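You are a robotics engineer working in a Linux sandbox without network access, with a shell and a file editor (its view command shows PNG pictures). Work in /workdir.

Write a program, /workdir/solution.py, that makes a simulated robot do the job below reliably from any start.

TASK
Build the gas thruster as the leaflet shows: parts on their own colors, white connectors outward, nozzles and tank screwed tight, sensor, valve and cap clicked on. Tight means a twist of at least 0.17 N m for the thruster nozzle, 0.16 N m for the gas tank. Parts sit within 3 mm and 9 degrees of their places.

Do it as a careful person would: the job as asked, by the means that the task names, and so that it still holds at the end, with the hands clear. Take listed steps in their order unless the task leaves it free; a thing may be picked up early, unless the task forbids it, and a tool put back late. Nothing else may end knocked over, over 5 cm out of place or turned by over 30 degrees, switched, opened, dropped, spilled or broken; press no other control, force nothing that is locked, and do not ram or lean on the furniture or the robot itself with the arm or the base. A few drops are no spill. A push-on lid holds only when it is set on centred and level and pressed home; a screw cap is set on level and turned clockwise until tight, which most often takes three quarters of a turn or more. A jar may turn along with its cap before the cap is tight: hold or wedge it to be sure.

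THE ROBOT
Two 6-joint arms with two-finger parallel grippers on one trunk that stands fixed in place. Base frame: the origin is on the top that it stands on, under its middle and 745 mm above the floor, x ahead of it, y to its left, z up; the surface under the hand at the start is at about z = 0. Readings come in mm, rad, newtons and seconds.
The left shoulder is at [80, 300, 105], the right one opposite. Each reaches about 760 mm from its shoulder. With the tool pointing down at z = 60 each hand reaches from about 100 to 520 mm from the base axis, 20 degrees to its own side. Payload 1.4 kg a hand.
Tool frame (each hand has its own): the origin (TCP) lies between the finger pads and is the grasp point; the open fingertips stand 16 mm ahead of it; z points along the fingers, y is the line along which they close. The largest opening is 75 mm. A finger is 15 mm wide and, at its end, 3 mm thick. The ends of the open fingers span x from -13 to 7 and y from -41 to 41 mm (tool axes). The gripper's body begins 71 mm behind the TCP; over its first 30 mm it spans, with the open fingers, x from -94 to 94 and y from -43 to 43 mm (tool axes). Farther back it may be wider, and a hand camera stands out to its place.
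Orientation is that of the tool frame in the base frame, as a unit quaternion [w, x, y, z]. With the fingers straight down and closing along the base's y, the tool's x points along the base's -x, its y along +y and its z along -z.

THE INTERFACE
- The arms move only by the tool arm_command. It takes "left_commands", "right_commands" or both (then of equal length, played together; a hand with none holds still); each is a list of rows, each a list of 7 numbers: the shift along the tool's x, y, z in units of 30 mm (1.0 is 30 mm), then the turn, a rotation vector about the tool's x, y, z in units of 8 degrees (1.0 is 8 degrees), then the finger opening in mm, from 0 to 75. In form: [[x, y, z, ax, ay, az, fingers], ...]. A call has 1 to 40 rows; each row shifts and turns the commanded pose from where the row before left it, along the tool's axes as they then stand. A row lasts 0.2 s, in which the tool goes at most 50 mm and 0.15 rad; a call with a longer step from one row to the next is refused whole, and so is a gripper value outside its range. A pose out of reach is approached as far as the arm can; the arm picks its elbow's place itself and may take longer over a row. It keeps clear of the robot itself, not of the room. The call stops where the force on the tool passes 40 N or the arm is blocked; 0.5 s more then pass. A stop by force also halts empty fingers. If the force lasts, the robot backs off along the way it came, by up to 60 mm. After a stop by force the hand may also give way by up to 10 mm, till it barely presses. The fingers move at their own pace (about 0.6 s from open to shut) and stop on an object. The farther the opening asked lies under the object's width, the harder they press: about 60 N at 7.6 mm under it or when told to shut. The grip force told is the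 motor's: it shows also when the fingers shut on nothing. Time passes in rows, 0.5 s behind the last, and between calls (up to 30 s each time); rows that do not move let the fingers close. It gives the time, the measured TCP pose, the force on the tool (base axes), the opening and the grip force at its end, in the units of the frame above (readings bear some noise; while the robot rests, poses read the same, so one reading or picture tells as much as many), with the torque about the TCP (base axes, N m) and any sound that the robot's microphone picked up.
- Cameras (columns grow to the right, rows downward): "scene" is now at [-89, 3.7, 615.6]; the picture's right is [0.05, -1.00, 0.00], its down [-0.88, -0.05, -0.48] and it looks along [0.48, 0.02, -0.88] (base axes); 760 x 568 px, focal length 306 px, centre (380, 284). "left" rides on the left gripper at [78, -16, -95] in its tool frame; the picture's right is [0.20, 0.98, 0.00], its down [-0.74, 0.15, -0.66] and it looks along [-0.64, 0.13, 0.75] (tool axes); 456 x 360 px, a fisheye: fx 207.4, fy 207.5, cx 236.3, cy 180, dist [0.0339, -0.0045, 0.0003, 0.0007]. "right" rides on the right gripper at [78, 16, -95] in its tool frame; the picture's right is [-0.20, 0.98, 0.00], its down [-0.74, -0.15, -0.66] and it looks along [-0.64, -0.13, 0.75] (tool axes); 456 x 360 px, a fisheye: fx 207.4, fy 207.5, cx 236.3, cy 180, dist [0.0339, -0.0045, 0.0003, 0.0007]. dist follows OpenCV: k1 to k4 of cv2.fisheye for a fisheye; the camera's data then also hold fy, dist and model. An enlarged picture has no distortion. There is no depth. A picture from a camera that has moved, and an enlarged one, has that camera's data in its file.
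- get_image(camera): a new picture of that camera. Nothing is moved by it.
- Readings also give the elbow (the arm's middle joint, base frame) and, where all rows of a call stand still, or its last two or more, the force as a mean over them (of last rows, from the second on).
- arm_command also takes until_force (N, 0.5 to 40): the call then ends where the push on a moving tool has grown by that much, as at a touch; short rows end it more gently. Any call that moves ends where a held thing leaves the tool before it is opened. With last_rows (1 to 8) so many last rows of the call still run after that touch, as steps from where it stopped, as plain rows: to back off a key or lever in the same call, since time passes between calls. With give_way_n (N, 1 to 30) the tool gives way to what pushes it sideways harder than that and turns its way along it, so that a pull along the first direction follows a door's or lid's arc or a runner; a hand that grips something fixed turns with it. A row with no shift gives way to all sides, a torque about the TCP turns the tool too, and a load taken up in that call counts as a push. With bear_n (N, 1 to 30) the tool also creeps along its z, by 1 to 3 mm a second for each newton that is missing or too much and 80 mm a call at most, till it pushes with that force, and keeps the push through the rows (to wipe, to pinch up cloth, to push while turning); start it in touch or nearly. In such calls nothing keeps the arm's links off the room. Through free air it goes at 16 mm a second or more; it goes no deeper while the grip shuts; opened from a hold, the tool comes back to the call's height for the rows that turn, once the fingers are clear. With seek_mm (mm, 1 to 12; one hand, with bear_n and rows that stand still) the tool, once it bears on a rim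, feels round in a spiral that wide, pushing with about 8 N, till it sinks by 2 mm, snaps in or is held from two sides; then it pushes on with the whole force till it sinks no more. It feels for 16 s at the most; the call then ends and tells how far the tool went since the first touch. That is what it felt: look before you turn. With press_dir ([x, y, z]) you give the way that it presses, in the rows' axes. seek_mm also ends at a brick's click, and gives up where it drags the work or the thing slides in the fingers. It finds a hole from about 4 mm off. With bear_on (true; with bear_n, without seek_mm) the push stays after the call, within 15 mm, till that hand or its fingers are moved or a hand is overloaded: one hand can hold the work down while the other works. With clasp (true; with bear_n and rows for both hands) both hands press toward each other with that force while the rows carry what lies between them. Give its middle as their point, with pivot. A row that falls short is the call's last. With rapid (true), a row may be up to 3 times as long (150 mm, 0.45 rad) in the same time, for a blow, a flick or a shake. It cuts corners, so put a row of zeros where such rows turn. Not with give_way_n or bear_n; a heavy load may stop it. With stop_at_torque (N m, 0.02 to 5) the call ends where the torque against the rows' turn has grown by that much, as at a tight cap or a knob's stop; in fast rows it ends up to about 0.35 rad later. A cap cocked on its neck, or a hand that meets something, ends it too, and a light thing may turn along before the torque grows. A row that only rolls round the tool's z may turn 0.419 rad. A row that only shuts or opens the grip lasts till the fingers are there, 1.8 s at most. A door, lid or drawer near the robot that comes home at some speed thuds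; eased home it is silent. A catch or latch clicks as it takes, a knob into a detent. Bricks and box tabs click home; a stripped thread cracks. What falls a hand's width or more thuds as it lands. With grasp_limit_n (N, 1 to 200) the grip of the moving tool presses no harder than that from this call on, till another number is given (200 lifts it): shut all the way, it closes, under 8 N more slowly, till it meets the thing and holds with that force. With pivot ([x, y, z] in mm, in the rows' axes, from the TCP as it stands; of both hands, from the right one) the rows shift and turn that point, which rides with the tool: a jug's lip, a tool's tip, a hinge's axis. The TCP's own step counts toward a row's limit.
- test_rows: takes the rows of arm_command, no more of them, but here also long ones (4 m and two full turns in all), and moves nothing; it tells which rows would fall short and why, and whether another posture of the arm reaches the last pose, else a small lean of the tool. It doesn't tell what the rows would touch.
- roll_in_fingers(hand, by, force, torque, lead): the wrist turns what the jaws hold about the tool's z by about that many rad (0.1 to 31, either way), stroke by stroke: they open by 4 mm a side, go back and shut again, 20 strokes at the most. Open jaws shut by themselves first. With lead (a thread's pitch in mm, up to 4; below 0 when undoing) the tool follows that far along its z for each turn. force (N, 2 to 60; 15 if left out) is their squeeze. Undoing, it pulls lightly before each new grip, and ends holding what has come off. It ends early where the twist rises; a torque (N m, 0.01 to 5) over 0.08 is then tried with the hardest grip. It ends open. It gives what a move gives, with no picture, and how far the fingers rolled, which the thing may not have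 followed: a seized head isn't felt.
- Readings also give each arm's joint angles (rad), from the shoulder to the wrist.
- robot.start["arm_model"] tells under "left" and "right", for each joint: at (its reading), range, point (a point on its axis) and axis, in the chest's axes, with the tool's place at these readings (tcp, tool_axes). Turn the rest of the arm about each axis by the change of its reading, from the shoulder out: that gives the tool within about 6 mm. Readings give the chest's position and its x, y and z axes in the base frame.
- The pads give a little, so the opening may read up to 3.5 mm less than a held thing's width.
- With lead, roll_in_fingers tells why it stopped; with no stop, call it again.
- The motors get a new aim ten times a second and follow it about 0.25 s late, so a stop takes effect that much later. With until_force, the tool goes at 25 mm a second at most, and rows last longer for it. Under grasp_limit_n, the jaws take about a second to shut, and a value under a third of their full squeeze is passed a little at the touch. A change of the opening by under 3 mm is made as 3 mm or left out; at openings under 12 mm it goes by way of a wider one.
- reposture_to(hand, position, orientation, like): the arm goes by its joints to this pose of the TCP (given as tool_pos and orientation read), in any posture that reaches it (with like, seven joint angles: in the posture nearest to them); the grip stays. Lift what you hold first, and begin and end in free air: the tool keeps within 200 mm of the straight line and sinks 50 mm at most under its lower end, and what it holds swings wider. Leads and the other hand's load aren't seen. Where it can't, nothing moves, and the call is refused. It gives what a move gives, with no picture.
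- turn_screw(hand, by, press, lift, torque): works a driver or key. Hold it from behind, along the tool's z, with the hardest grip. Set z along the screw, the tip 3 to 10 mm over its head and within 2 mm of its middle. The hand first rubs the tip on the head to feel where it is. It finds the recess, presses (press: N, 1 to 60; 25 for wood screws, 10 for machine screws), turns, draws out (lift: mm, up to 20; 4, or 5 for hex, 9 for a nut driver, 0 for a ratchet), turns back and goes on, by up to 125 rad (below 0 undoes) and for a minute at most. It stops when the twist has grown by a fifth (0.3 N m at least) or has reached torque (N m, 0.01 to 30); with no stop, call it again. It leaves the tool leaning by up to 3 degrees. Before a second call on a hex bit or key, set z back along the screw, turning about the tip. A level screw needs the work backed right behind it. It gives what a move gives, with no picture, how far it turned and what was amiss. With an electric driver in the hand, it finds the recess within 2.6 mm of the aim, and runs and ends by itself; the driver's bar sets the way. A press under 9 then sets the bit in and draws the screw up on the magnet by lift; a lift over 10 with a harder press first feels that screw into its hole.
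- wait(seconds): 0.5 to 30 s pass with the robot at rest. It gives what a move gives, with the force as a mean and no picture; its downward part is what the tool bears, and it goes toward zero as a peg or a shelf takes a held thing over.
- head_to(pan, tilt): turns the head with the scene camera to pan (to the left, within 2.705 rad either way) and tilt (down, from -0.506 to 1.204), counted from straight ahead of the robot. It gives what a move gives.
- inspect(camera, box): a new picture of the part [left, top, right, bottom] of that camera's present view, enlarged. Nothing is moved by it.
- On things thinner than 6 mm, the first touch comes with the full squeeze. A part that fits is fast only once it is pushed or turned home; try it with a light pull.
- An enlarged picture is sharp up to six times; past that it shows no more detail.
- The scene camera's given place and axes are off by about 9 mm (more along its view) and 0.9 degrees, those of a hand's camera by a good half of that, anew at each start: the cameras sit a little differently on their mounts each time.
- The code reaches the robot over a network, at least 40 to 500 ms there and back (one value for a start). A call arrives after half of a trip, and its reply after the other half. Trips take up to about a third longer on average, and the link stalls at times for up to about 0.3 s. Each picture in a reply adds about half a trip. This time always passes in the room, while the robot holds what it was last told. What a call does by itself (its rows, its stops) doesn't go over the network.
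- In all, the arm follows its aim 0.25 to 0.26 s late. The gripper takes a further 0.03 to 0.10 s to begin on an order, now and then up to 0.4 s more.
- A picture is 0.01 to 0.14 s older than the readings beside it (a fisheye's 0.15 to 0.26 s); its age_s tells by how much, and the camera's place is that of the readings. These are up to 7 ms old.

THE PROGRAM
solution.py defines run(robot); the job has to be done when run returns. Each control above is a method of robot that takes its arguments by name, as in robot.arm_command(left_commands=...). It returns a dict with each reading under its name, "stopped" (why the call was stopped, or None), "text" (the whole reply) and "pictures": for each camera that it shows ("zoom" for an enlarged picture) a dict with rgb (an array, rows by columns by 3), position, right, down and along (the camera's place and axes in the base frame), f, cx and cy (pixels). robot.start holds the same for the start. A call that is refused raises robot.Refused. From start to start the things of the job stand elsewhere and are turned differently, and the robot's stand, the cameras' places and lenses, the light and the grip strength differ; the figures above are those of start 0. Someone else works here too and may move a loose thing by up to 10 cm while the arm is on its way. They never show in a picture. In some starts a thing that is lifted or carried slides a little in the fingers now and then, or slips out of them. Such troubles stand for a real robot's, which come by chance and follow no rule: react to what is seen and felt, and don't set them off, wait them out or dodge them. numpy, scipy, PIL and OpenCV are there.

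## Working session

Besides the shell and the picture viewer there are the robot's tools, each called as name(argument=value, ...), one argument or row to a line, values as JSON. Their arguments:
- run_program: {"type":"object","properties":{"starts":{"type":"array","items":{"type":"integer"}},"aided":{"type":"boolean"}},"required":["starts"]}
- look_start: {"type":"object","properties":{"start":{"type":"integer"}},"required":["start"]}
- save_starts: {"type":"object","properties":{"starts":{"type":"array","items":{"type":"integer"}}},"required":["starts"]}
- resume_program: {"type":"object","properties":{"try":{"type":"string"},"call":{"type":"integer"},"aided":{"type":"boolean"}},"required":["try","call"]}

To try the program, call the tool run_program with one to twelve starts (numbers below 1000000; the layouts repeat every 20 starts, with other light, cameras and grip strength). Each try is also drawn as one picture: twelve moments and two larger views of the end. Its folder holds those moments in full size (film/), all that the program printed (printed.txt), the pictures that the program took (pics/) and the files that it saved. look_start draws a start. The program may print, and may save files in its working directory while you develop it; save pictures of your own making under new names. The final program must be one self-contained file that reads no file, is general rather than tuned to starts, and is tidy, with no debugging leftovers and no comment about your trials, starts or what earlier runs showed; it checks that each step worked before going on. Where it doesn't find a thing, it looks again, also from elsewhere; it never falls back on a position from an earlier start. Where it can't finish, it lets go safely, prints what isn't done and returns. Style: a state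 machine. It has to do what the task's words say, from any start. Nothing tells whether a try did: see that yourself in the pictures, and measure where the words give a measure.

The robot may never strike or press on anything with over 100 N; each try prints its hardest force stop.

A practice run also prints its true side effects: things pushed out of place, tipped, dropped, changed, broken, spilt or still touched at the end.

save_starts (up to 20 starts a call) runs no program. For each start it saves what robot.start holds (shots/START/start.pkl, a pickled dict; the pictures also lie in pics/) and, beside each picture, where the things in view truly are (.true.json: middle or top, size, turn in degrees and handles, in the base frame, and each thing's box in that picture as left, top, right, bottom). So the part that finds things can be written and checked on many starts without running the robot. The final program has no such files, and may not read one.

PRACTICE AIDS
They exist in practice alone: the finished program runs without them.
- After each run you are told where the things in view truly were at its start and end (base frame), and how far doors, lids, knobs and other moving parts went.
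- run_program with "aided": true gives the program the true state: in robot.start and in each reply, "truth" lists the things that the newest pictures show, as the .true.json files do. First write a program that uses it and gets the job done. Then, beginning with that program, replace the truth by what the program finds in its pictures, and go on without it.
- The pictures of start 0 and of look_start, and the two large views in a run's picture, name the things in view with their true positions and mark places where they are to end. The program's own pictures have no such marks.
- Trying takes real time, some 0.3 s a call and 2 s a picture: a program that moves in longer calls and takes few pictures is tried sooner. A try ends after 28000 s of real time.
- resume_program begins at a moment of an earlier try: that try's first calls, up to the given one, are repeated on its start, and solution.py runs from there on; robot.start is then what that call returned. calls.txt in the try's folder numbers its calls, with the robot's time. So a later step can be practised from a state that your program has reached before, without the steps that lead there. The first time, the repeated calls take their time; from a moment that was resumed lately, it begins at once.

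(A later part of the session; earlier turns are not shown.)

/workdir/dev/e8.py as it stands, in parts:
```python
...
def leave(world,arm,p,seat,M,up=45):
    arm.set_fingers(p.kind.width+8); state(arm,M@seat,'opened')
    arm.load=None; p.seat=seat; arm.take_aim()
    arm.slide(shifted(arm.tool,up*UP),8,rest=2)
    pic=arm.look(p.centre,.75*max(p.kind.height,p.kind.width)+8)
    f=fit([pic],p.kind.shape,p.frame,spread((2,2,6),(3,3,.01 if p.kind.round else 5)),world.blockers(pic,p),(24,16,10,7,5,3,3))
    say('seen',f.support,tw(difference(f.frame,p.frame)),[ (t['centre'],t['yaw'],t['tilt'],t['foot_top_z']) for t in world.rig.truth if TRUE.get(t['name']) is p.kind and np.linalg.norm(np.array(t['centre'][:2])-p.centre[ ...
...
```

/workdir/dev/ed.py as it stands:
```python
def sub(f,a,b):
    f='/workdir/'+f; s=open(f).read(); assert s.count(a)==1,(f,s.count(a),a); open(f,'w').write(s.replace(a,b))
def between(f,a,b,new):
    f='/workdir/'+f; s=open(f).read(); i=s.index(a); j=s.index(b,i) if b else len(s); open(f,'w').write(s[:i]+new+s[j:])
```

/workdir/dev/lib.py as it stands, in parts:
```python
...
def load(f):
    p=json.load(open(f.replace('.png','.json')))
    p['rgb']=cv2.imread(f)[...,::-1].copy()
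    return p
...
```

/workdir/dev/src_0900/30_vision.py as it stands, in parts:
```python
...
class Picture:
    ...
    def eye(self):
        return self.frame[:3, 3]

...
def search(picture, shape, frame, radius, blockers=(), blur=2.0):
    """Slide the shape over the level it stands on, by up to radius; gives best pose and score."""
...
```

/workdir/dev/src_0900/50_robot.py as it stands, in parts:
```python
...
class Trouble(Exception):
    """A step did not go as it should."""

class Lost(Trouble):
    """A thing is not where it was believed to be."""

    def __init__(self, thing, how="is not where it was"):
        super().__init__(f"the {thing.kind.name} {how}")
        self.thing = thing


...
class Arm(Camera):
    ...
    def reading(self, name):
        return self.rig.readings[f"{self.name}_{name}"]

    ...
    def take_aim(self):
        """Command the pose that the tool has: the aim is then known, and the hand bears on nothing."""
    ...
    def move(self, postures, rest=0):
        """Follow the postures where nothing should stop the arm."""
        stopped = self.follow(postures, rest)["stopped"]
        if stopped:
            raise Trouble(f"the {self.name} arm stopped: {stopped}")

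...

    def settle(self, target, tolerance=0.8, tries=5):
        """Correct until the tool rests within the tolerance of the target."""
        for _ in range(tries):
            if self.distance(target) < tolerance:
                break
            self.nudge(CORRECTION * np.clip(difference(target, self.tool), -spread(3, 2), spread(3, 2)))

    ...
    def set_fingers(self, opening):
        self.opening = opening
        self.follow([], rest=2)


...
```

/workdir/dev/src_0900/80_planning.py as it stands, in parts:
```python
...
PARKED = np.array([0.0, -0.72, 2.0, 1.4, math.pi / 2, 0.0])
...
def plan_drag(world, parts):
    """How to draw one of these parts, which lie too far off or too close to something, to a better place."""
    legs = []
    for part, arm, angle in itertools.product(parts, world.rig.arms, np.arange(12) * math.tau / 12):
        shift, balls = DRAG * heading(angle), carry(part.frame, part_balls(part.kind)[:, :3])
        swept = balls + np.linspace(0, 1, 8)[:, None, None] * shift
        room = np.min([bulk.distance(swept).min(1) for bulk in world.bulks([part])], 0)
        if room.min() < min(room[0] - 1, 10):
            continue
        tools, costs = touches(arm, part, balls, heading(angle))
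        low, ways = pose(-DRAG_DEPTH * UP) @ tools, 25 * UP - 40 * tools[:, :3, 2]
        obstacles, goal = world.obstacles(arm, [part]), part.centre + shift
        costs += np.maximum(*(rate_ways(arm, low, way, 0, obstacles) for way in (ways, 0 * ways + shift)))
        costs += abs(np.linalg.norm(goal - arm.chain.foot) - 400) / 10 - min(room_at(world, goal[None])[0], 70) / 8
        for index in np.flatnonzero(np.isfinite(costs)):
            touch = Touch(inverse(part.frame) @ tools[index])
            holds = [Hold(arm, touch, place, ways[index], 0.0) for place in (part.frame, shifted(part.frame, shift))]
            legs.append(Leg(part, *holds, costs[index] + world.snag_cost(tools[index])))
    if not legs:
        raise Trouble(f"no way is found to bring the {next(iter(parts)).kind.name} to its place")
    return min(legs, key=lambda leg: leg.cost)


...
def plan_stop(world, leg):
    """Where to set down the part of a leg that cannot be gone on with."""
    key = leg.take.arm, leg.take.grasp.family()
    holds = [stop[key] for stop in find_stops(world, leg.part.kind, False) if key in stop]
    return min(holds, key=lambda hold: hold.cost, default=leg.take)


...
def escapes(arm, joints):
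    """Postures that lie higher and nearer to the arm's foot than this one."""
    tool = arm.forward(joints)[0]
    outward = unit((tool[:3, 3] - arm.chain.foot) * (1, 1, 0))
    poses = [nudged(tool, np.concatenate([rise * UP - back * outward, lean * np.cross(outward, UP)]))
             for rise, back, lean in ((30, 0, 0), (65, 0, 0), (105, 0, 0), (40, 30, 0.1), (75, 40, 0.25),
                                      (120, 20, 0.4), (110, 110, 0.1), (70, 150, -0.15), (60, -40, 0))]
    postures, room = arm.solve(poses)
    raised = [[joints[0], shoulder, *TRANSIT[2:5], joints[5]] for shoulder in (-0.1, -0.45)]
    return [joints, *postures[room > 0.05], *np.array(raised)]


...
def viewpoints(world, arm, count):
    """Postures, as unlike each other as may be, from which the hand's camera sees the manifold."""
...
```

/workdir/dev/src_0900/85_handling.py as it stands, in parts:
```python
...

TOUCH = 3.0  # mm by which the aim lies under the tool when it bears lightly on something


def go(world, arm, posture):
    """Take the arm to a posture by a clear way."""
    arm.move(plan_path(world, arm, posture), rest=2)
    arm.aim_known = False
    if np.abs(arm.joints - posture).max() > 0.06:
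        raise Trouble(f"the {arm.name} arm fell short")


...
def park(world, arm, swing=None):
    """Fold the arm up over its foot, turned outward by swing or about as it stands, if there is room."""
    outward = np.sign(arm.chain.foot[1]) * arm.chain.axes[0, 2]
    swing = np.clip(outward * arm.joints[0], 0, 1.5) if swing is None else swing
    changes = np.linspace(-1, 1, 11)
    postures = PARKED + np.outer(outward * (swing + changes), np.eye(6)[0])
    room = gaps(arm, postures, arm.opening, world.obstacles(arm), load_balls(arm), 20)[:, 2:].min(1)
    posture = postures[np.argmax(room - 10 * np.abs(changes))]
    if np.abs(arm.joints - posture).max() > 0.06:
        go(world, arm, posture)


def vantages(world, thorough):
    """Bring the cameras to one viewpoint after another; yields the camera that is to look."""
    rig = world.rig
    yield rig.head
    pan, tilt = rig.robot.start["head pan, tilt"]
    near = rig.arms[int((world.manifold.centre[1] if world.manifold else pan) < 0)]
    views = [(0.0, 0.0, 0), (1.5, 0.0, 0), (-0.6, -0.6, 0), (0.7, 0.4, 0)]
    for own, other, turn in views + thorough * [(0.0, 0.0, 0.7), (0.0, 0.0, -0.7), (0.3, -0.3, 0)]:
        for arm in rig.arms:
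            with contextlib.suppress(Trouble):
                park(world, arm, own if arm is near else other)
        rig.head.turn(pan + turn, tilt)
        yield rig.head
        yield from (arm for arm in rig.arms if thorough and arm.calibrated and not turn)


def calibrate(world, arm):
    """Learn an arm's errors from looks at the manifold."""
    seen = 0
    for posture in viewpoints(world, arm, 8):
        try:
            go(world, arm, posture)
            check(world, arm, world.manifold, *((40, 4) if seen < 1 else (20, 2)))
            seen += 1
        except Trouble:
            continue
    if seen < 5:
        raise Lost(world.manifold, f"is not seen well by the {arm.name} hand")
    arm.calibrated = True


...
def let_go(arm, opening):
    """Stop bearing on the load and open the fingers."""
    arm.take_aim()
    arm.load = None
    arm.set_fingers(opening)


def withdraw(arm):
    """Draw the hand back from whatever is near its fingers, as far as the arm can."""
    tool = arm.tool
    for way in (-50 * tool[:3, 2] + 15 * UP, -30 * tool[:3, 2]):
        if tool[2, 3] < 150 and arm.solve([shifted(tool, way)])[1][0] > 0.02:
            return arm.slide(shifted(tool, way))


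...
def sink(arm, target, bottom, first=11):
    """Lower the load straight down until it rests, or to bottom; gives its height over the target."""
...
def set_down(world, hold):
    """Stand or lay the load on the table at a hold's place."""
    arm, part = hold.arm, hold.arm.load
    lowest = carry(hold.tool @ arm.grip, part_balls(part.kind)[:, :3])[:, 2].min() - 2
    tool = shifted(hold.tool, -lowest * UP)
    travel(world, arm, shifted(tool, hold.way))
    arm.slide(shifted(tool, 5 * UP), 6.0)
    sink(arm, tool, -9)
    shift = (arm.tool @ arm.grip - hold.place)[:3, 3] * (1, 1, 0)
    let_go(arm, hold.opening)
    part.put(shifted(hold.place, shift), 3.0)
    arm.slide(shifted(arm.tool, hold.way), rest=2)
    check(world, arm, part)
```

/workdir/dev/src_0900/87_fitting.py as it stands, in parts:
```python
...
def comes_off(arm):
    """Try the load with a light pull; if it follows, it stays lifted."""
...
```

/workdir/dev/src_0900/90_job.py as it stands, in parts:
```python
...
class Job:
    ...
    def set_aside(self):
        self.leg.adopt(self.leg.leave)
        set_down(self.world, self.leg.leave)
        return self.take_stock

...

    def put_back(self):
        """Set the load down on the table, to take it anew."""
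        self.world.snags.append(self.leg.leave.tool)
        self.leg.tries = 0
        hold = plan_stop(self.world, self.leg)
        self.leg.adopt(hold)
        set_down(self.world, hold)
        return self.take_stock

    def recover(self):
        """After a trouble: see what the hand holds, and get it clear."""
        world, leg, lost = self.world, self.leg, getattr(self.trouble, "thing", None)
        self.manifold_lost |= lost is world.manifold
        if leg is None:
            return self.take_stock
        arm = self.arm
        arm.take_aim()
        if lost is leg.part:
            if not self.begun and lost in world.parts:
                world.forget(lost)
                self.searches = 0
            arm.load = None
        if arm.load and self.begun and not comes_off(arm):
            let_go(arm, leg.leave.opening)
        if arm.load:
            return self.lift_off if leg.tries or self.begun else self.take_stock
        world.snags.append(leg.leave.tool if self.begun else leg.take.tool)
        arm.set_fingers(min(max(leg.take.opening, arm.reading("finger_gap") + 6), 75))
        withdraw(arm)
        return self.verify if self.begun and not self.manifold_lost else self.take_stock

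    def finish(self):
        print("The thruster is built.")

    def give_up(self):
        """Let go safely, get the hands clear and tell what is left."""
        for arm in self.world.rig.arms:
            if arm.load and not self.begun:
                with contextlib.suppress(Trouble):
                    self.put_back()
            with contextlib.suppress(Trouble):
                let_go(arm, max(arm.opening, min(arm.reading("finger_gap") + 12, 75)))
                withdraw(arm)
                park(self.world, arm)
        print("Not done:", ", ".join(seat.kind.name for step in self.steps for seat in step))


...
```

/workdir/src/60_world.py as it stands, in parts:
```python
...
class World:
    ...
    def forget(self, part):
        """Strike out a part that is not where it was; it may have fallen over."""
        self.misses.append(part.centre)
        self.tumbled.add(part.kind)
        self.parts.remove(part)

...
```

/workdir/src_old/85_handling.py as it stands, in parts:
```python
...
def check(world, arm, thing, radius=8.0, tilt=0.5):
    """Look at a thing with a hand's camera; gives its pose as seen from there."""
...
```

run_program(
  starts=[0],
  aided=true,
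)

```text
start 0: the program ran to its end; ended at 83 s after 62 calls; force stops 0; side effects: none; picture: runs/032_start0/film.png
truly, at the start (base frame, mm): thruster manifold middle [353.0, 74.0, 24.0], turned -91.0 degrees; blue valve coil middle [364.0, 248.0, 12.0], turned 1.0 degrees; blue valve coil middle [210.0, 10.0, 12.0], turned 163.0 degrees; green valve coil middle [465.0, 48.0, 12.0], turned 161.0 degrees; green valve coil middle [270.0, -259.0, 12.0], turned 58.0 degrees; bronze filter middle [425.0, 430.0, 18.0], turned -13.0 degrees; heater collar middle [441.0, -151.0, 14.0], turned -121.0 degrees; thruster nozzle middle [317.0, 300.0, 17.0], turned -169.0 degrees; thruster nozzle middle [245.0, 369.0, 17.0], turned 15.0 degrees; thruster nozzle middle [160.0, -58.0, 17.0], turned -139.0 degrees; thruster nozzle middle [424.0, -313.0, 17.0], turned -108.0 degrees; gas tank middle [155.0, -185.0, 49.0], turned 10.0 degrees; pressure sensor middle [482.0, 146.0, 17.0], turned 150.0 degrees; relief valve middle [380.0, 190.0, 14.0], turned -137.0 degrees; fill port cap middle [304.0, -82.0, 10.0], turned -146.0 degrees; leaflet middle [620.0, 101.0, 133.0], turned -89.0 degrees
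truly, at the end (base frame, mm): thruster manifold middle [353.0, 74.0, 24.0], turned -91.0 degrees; blue valve coil middle [364.0, 248.0, 12.0], turned 1.0 degrees; blue valve coil middle [210.0, 10.0, 12.0], turned 163.0 degrees; green valve coil middle [465.0, 48.0, 12.0], turned 161.0 degrees; green valve coil middle [270.0, -259.0, 12.0], turned 58.0 degrees; bronze filter middle [425.0, 430.0, 18.0], turned -13.0 degrees; heater collar middle [441.0, -151.0, 14.0], turned -121.0 degrees; thruster nozzle middle [317.0, 300.0, 17.0], turned -169.0 degrees; thruster nozzle middle [245.0, 369.0, 17.0], turned 15.0 degrees; thruster nozzle middle [160.0, -58.0, 17.0], turned -139.0 degrees; thruster nozzle middle [424.0, -313.0, 17.0], turned -108.0 degrees; gas tank middle [155.0, -185.0, 49.0], turned 10.0 degrees; pressure sensor middle [482.0, 146.0, 17.0], turned 150.0 degrees; relief valve middle [380.0, 190.0, 14.0], turned -137.0 degrees; fill port cap middle [304.0, -82.0, 10.0], turned -146.0 degrees; yellow plug middle [293.0, -638.0, 7.0], turned -90.0 degrees
```

```bash
cd /workdir && python3 - <<'E'
import cv2,glob,numpy as np
ims=[cv2.resize(cv2.imread(f),(760,570)) for f in sorted(glob.glob('runs/032_start0/balls*.png'))]
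print(len(ims))
while len(ims)<4: ims.append(0*ims[0])
cv2.imwrite('pics/a.png',np.vstack([np.hstack(ims[:2]),np.hstack(ims[2:])]))
E
```

```text
4
```

View /workdir/pics/a.png

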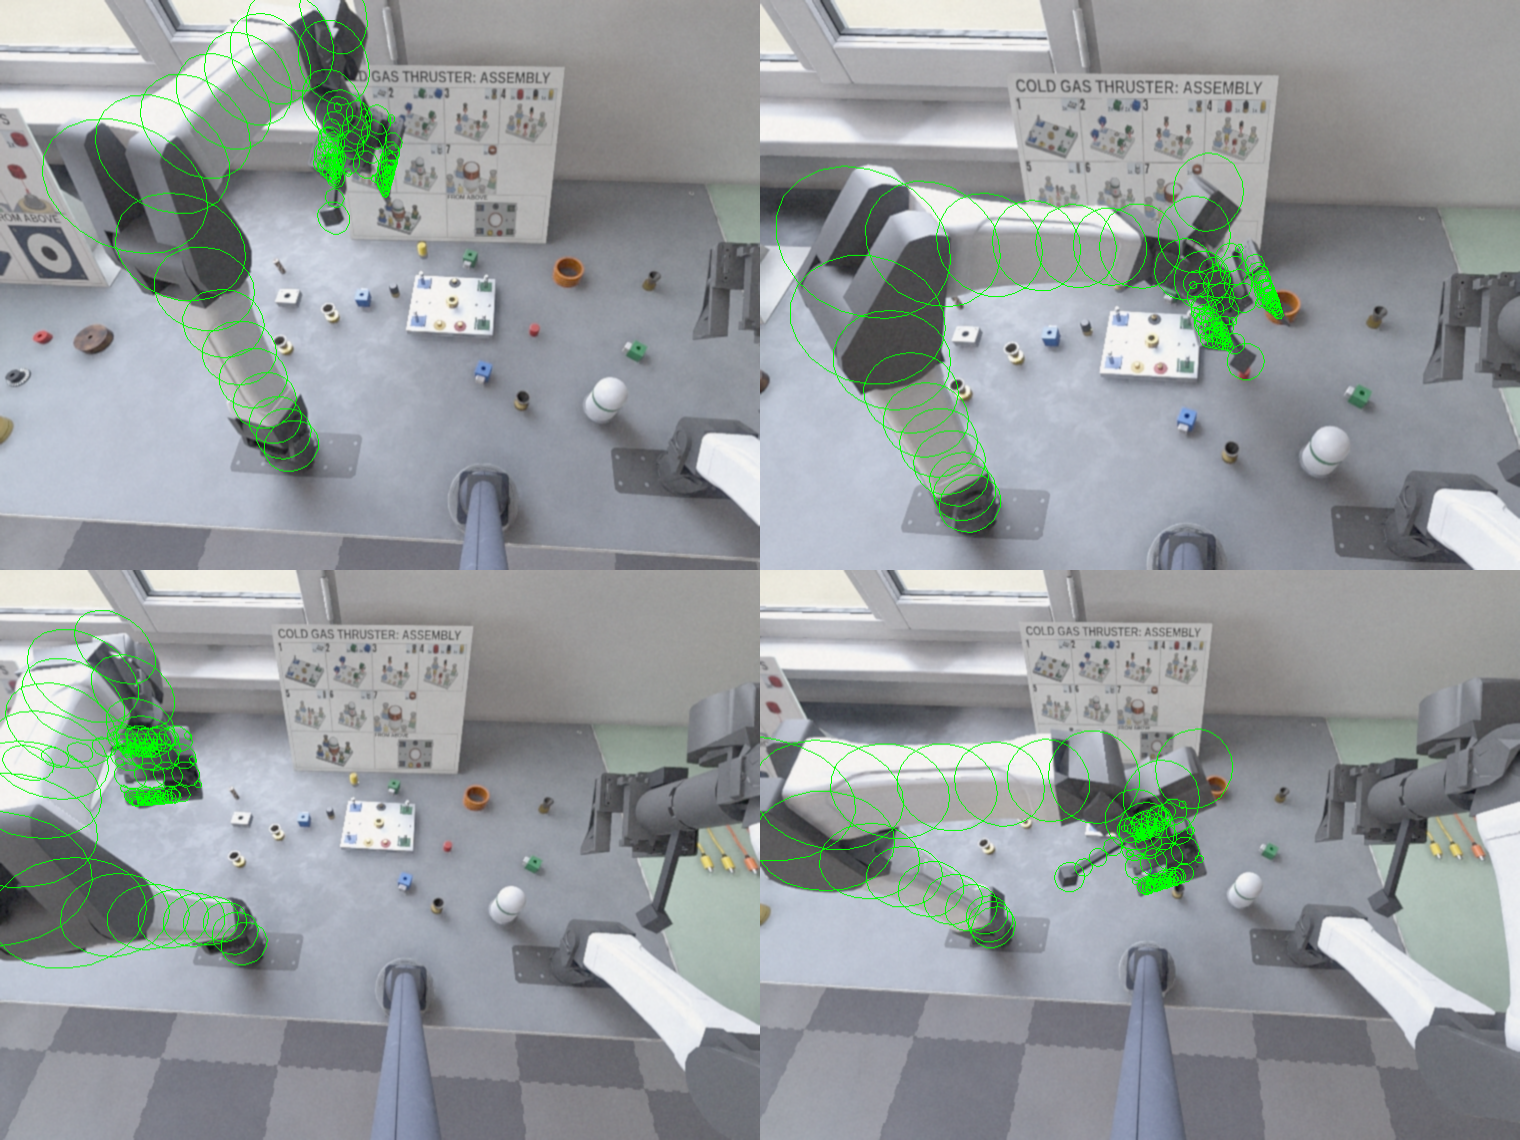

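```bash
cd /workdir && python3 - <<'E'
import glob,json,re,collections,numpy as np
L=collections.defaultdict(dict)
for f in glob.glob('runs/0[23]*/t_*.json')+glob.glob('shots/*/pics/*.true.json'):
    s=int(re.search(r'start(\d+)|shots/(\d+)',f).group(1) or re.search(r'shots/(\d+)',f).group(1))%20
    T=json.load(open(f)); T=T['things'] if isinstance(T,dict) else T
    for t in T:
        if 'foot_top_z' in t and t['foot_top_z'][1]>70 and t['foot_top_z'][0]<5 and t['name'] not in('gas tank',):
            L[s][(t['name'],round(t['centre'][0]/40),round(t['centre'][1]/40))]=(t['name'],t['centre'][:2],t['size'],t['yaw'])
for s in sorted(L): print(s,[v for v in L[s].values() if min(np.hypot(v[1][0]-80,abs(v[1][1])-300),1e9)<900])
E
```

```text
0 [('leaflet', [620.0, 101.0], [420.0, 193.0, 265.0], -89.0)]
1 [('leaflet', [629.0, -230.0], [420.0, 193.0, 265.0], -90.0), ('leaflet', [464.0, 680.0], [420.0, 193.0, 265.0], -90.0)]
2 [('leaflet', [629.0, 170.0], [420.0, 193.0, 265.0], -90.0)]
3 [('leaflet', [464.0, 580.0], [420.0, 193.0, 265.0], -90.0), ('leaflet', [629.0, -324.0], [420.0, 193.0, 265.0], -89.0), ('clear guard', [245.0, 730.0], [90.0, 90.0, 86.0], -90.0)]
4 [('leaflet', [610.0, -10.0], [420.0, 193.0, 265.0], -44.0), ('leaflet', [-153.0, 526.0], [420.0, 193.0, 265.0], -45.0)]
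5 [('leaflet', [549.0, 61.0], [420.0, 193.0, 265.0], -45.0)]
6 [('leaflet', [579.0, 103.0], [420.0, 193.0, 265.0], -89.0)]
7 [('leaflet', [629.0, 170.0], [420.0, 193.0, 265.0], -90.0)]
8 [('leaflet', [602.0, -6.0], [420.0, 193.0, 265.0], -46.0), ('leaflet', [-153.0, 526.0], [420.0, 193.0, 265.0], -45.0)]
9 [('leaflet', [549.0, 58.0], [420.0, 193.0, 265.0], -46.0), ('leaflet', [-188.0, 561.0], [420.0, 193.0, 265.0], -45.0)]
10 [('leaflet', [458.0, -77.0], [420.0, 193.0, 265.0], -134.0)]
11 [('leaflet', [549.0, 59.0], [420.0, 193.0, 265.0], -45.0)]
12 [('leaflet', [547.0, 98.0], [420.0, 193.0, 265.0], -86.0)]
13 [('leaflet', [563.0, 26.0], [420.0, 193.0, 265.0], -43.0), ('leaflet', [-153.0, 526.0], [420.0, 193.0, 265.0], -45.0)]
14 [('leaflet', [551.0, 40.0], [420.0, 193.0, 265.0], -49.0)]
15 [('leaflet', [578.0, 32.0], [420.0, 193.0, 265.0], -45.0), ('leaflet', [-153.0, 526.0], [420.0, 193.0, 265.0], -45.0)]
16 [('leaflet', [607.0, -1.0], [420.0, 193.0, 265.0], -45.0)]
17 [('leaflet', [607.0, -1.0], [420.0, 193.0, 265.0], -45.0)]
18 [('leaflet', [607.0, -1.0], [420.0, 193.0, 265.0], -45.0)]
19 [('leaflet', [-153.0, 526.0], [420.0, 193.0, 265.0], -45.0), ('leaflet', [595.0, 5.0], [420.0, 193.0, 265.0], -45.0)]
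```

```bash
cd /workdir && cat > /tmp/e.py <<'E'
exec(open('/workdir/dev/ed.py').read())
sub('src/50_robot.py','''class Lost(Trouble):''','''class Blocked(Trouble):
    """An arm did not get to where it was sent."""


class Lost(Trouble):''')
sub('src/50_robot.py','raise Trouble(f"the {self.name} arm stopped: {stopped}")','raise Blocked(f"the {self.name} arm stopped: {stopped}")')
sub('src/50_robot.py','tolerance=0.8, tries=5','tolerance=0.8, tries=7')
sub('src/85_handling.py','raise Trouble(f"the {arm.name} arm fell short")','raise Blocked(f"the {arm.name} arm fell short")')
sub('src/85_handling.py','''    changes = np.linspace(-1, 1, 11)
    postures = PARKED + np.outer(outward * (swing + changes), np.eye(6)[0])
''','''    swings = np.maximum(swing + np.linspace(-1, 1, 11), -INWARD)
    postures = PARKED + np.outer(outward * swings, np.eye(6)[0])
''')
sub('src/85_handling.py','np.argmax(room - 10 * np.abs(changes))','np.argmax(room - 10 * np.abs(swings - swing))')
sub('src/85_handling.py','(-0.6, -0.6, 0), (0.7, 0.4, 0)]','(-INWARD, -INWARD, 0), (0.7, 0.4, 0)]')
sub('src/85_handling.py','''lightly on something
''','''lightly on something
INWARD = 0.6  # the most that a parked arm turns inward, since its elbow then swings out over the next bench
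''')
sub('src/80_planning.py','for shoulder in (-0.1, -0.45)]','for shoulder in (-0.1, -0.35)]')
sub('src/85_handling.py','''    sink(arm, tool, -9)
    shift''','''    if sink(arm, tool, -9) > 5:
        raise Blocked(f"the {part.kind.name} does not come down to the table")
    shift''')
sub('src/85_handling.py','''    seen = 0
    for posture in viewpoints(world, arm, 8):
        try:
            go(world, arm, posture)
            check(world, arm, world.manifold, *((40, 4) if seen < 1 else (20, 2)))
            seen += 1
        except Trouble:
            continue
    if seen < 5:
        raise Lost(world.manifold, f"is not seen well by the {arm.name} hand")
    arm.calibrated = True
''','''    failures = 0
    for index, posture in enumerate(viewpoints(world, arm, 8)):
        try:
            go(world, arm, posture)
            check(world, arm, world.manifold, *((40, 4) if failures == index else (20, 2)))
        except Trouble as trouble:
            failures += 1
            if failures > 3 or isinstance(trouble, Blocked) and failures > 1:
                raise Lost(world.manifold, f"is not seen well by the {arm.name} hand") from trouble
    arm.calibrated = True
''')
sub('src/80_planning.py','''raise Trouble(f"no way is found to bring the {next(iter(parts)).kind.name} to its place")''','''raise Lost(next(iter(parts)), "cannot be got at where it seems to be")''')
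between('src/90_job.py','    def put_back(self):','    def finish(self):','''    def put_back(self):
        """Choose where to set the load down on the table, to take it anew."""
        self.world.snags.append(self.leg.leave.tool)
        self.leg.tries, self.leg.leave = 0, plan_stop(self.world, self.leg)
        return self.set_aside

    def recover(self):
        """After a trouble: strike out what is no longer known, see what the hand holds, and get it clear."""
        world, leg, lost = self.world, self.leg, getattr(self.trouble, "thing", None)
        self.manifold_lost |= lost is world.manifold or isinstance(self.trouble, Blocked)
        if lost in world.parts and not self.begun:
            world.forget(lost)
            self.searches = 0
        if leg is None:
            return self.take_stock
        arm = self.arm
        arm.take_aim()
        if lost is leg.part:
            arm.load = None
        if arm.load and self.begun and not comes_off(arm):
            let_go(arm, leg.leave.opening)
        if arm.load and (leg.tries or self.begun):
            return self.lift_off
        if not arm.load:
            world.snags.append(leg.leave.tool if self.begun else leg.take.tool)
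            arm.set_fingers(min(max(leg.take.opening, arm.reading("finger_gap") + 6), 75))
        withdraw(arm)
        return self.verify if self.begun and not self.manifold_lost else self.take_stock

''')
sub('src/90_job.py','''                    self.put_back()
''','''                    self.put_back()
                    self.set_aside()
''')
E
python3 /tmp/e.py && dev/mk.sh dev/trace.py && cat dev/p1.py && (python3 dev/p0.py 0 2 4 5 6 7 8 9 10 > /tmp/p0a.txt & python3 dev/p0.py 11 12 13 14 15 16 17 18 19 1 3 > /tmp/p0b.txt; wait; cat /tmp/p0a.txt /tmp/p0b.txt | awk '{n=0;o="";for(i=3;i<=NF;i++) if($i~/>|NONE|LOOP|TOUCH|absent/) o=o" "$i; print $1,$2,o}')
```

```text
2636 solution.py
"""random tumbled part: does the planner get it home?"""
exec(open('/workdir/dev/p0.py').read().split("if __name__")[0])
rng=np.random.default_rng(int(sys.argv[1]))
for it in range(int(sys.argv[2])):
    s=int(rng.choice([0,2,4,5,6,7,8,9,10,11,12,14,15,16,17,18,19])); w=offline(s); park_offline(w); steps=leaflet_steps()
    k=int(rng.choice([0,0,0,1,1,2,2,2,3,4,5])); seats=[x for st in steps[:k] for x in st]; st=steps[k]; rng.shuffle(st); j=rng.integers(len(st)); seats+=st[:j]; seat=st[j]
    if any(sum(p.kind is k_ for p in w.parts)<n_ for k_,n_ in KIT.items()): continue
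    for x in seats: next(p for p in w.parts if p.kind is x.kind and p.seat is None).seat=x.home
    P=[p for p in w.parts if p.kind is seat.kind and p.seat is None]; p=P[0]
    for o in P[1:]: w.parts.remove(o)
    rests=resting_poses(p.kind)[1:]; r=rng.integers(len(rests))
    for _ in range(200):
        xy=(p.centre+rng.uniform(0,1)*(w.manifold.centre-p.centre))[:2]+rng.normal(0,35,2); F=upright(*xy,0,rng.uniform(0,6.3))@rests[r]
        pts=carry(F,part_balls(p.kind)[:,:3])
        gap=min(b.distance(pts).min() for b in w.bulks([p]))
        if gap>2: break
    p.put(F,1); t=time.time(); out=[]
    for n in range(5):
        try: leg=plan_leg(w,[seat])
        except Trouble: out.append('NONE takes=%d'%len(find_holds(w,p.kind,p.frame,'take',p))); break
        out.append(hs(leg.take)+('' if leg.leave.seat else '>'+('LIE' if leg.leave.place[2,2]<.7 else 'SET')))
        if leg.leave.seat: break
        p.put(leg.leave.place,1)
    print(s,p.kind.name,'rest',r+1,xy.round(),'gap %.0f'%gap,'%.0fs'%(time.time()-t),*out,flush=True)
0 14s 
2 12s 
4 16s  no:r45>SET[250.
5 18s  bl:l-45>SET[190.
6 17s  gr:r-9x>SET[250. absent
7 13s 
8 13s 
9 14s  ta:r54>SET[220.
10 18s  bl:l45>SET[430.
11 15s 
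12 23s  gr:r0>SET[220. bl:l45>SET[220.
13 30s  TOUCH -0.81]>SET[ TOUCH 0.89]>SET[ gr:r18>SET[
14 17s  no:l0>SET[190.
15 17s 
16 22s  gr:r36>SET[160. gr:r27x>SET[130. absent
17 20s  gr:r27>SET[130.
18 20s  ta:r54>SET[160.
19 14s  no:r45>SET[190. absent
1 12s 
3 16s  bl:r-27>SET[160. absent
```

```bash
cd /workdir && (timeout 420 python3 dev/p1.py 11 70 > /tmp/p1a.txt & timeout 420 python3 dev/p1.py 12 70 > /tmp/p1b.txt; wait; cat /tmp/p1a.txt /tmp/p1b.txt | wc -l; grep -h "NONE" /tmp/p1a.txt /tmp/p1b.txt | cut -c1-150; grep -hc TOUCH /tmp/p1a.txt /tmp/p1b.txt)
```

```text
87
5
8
```

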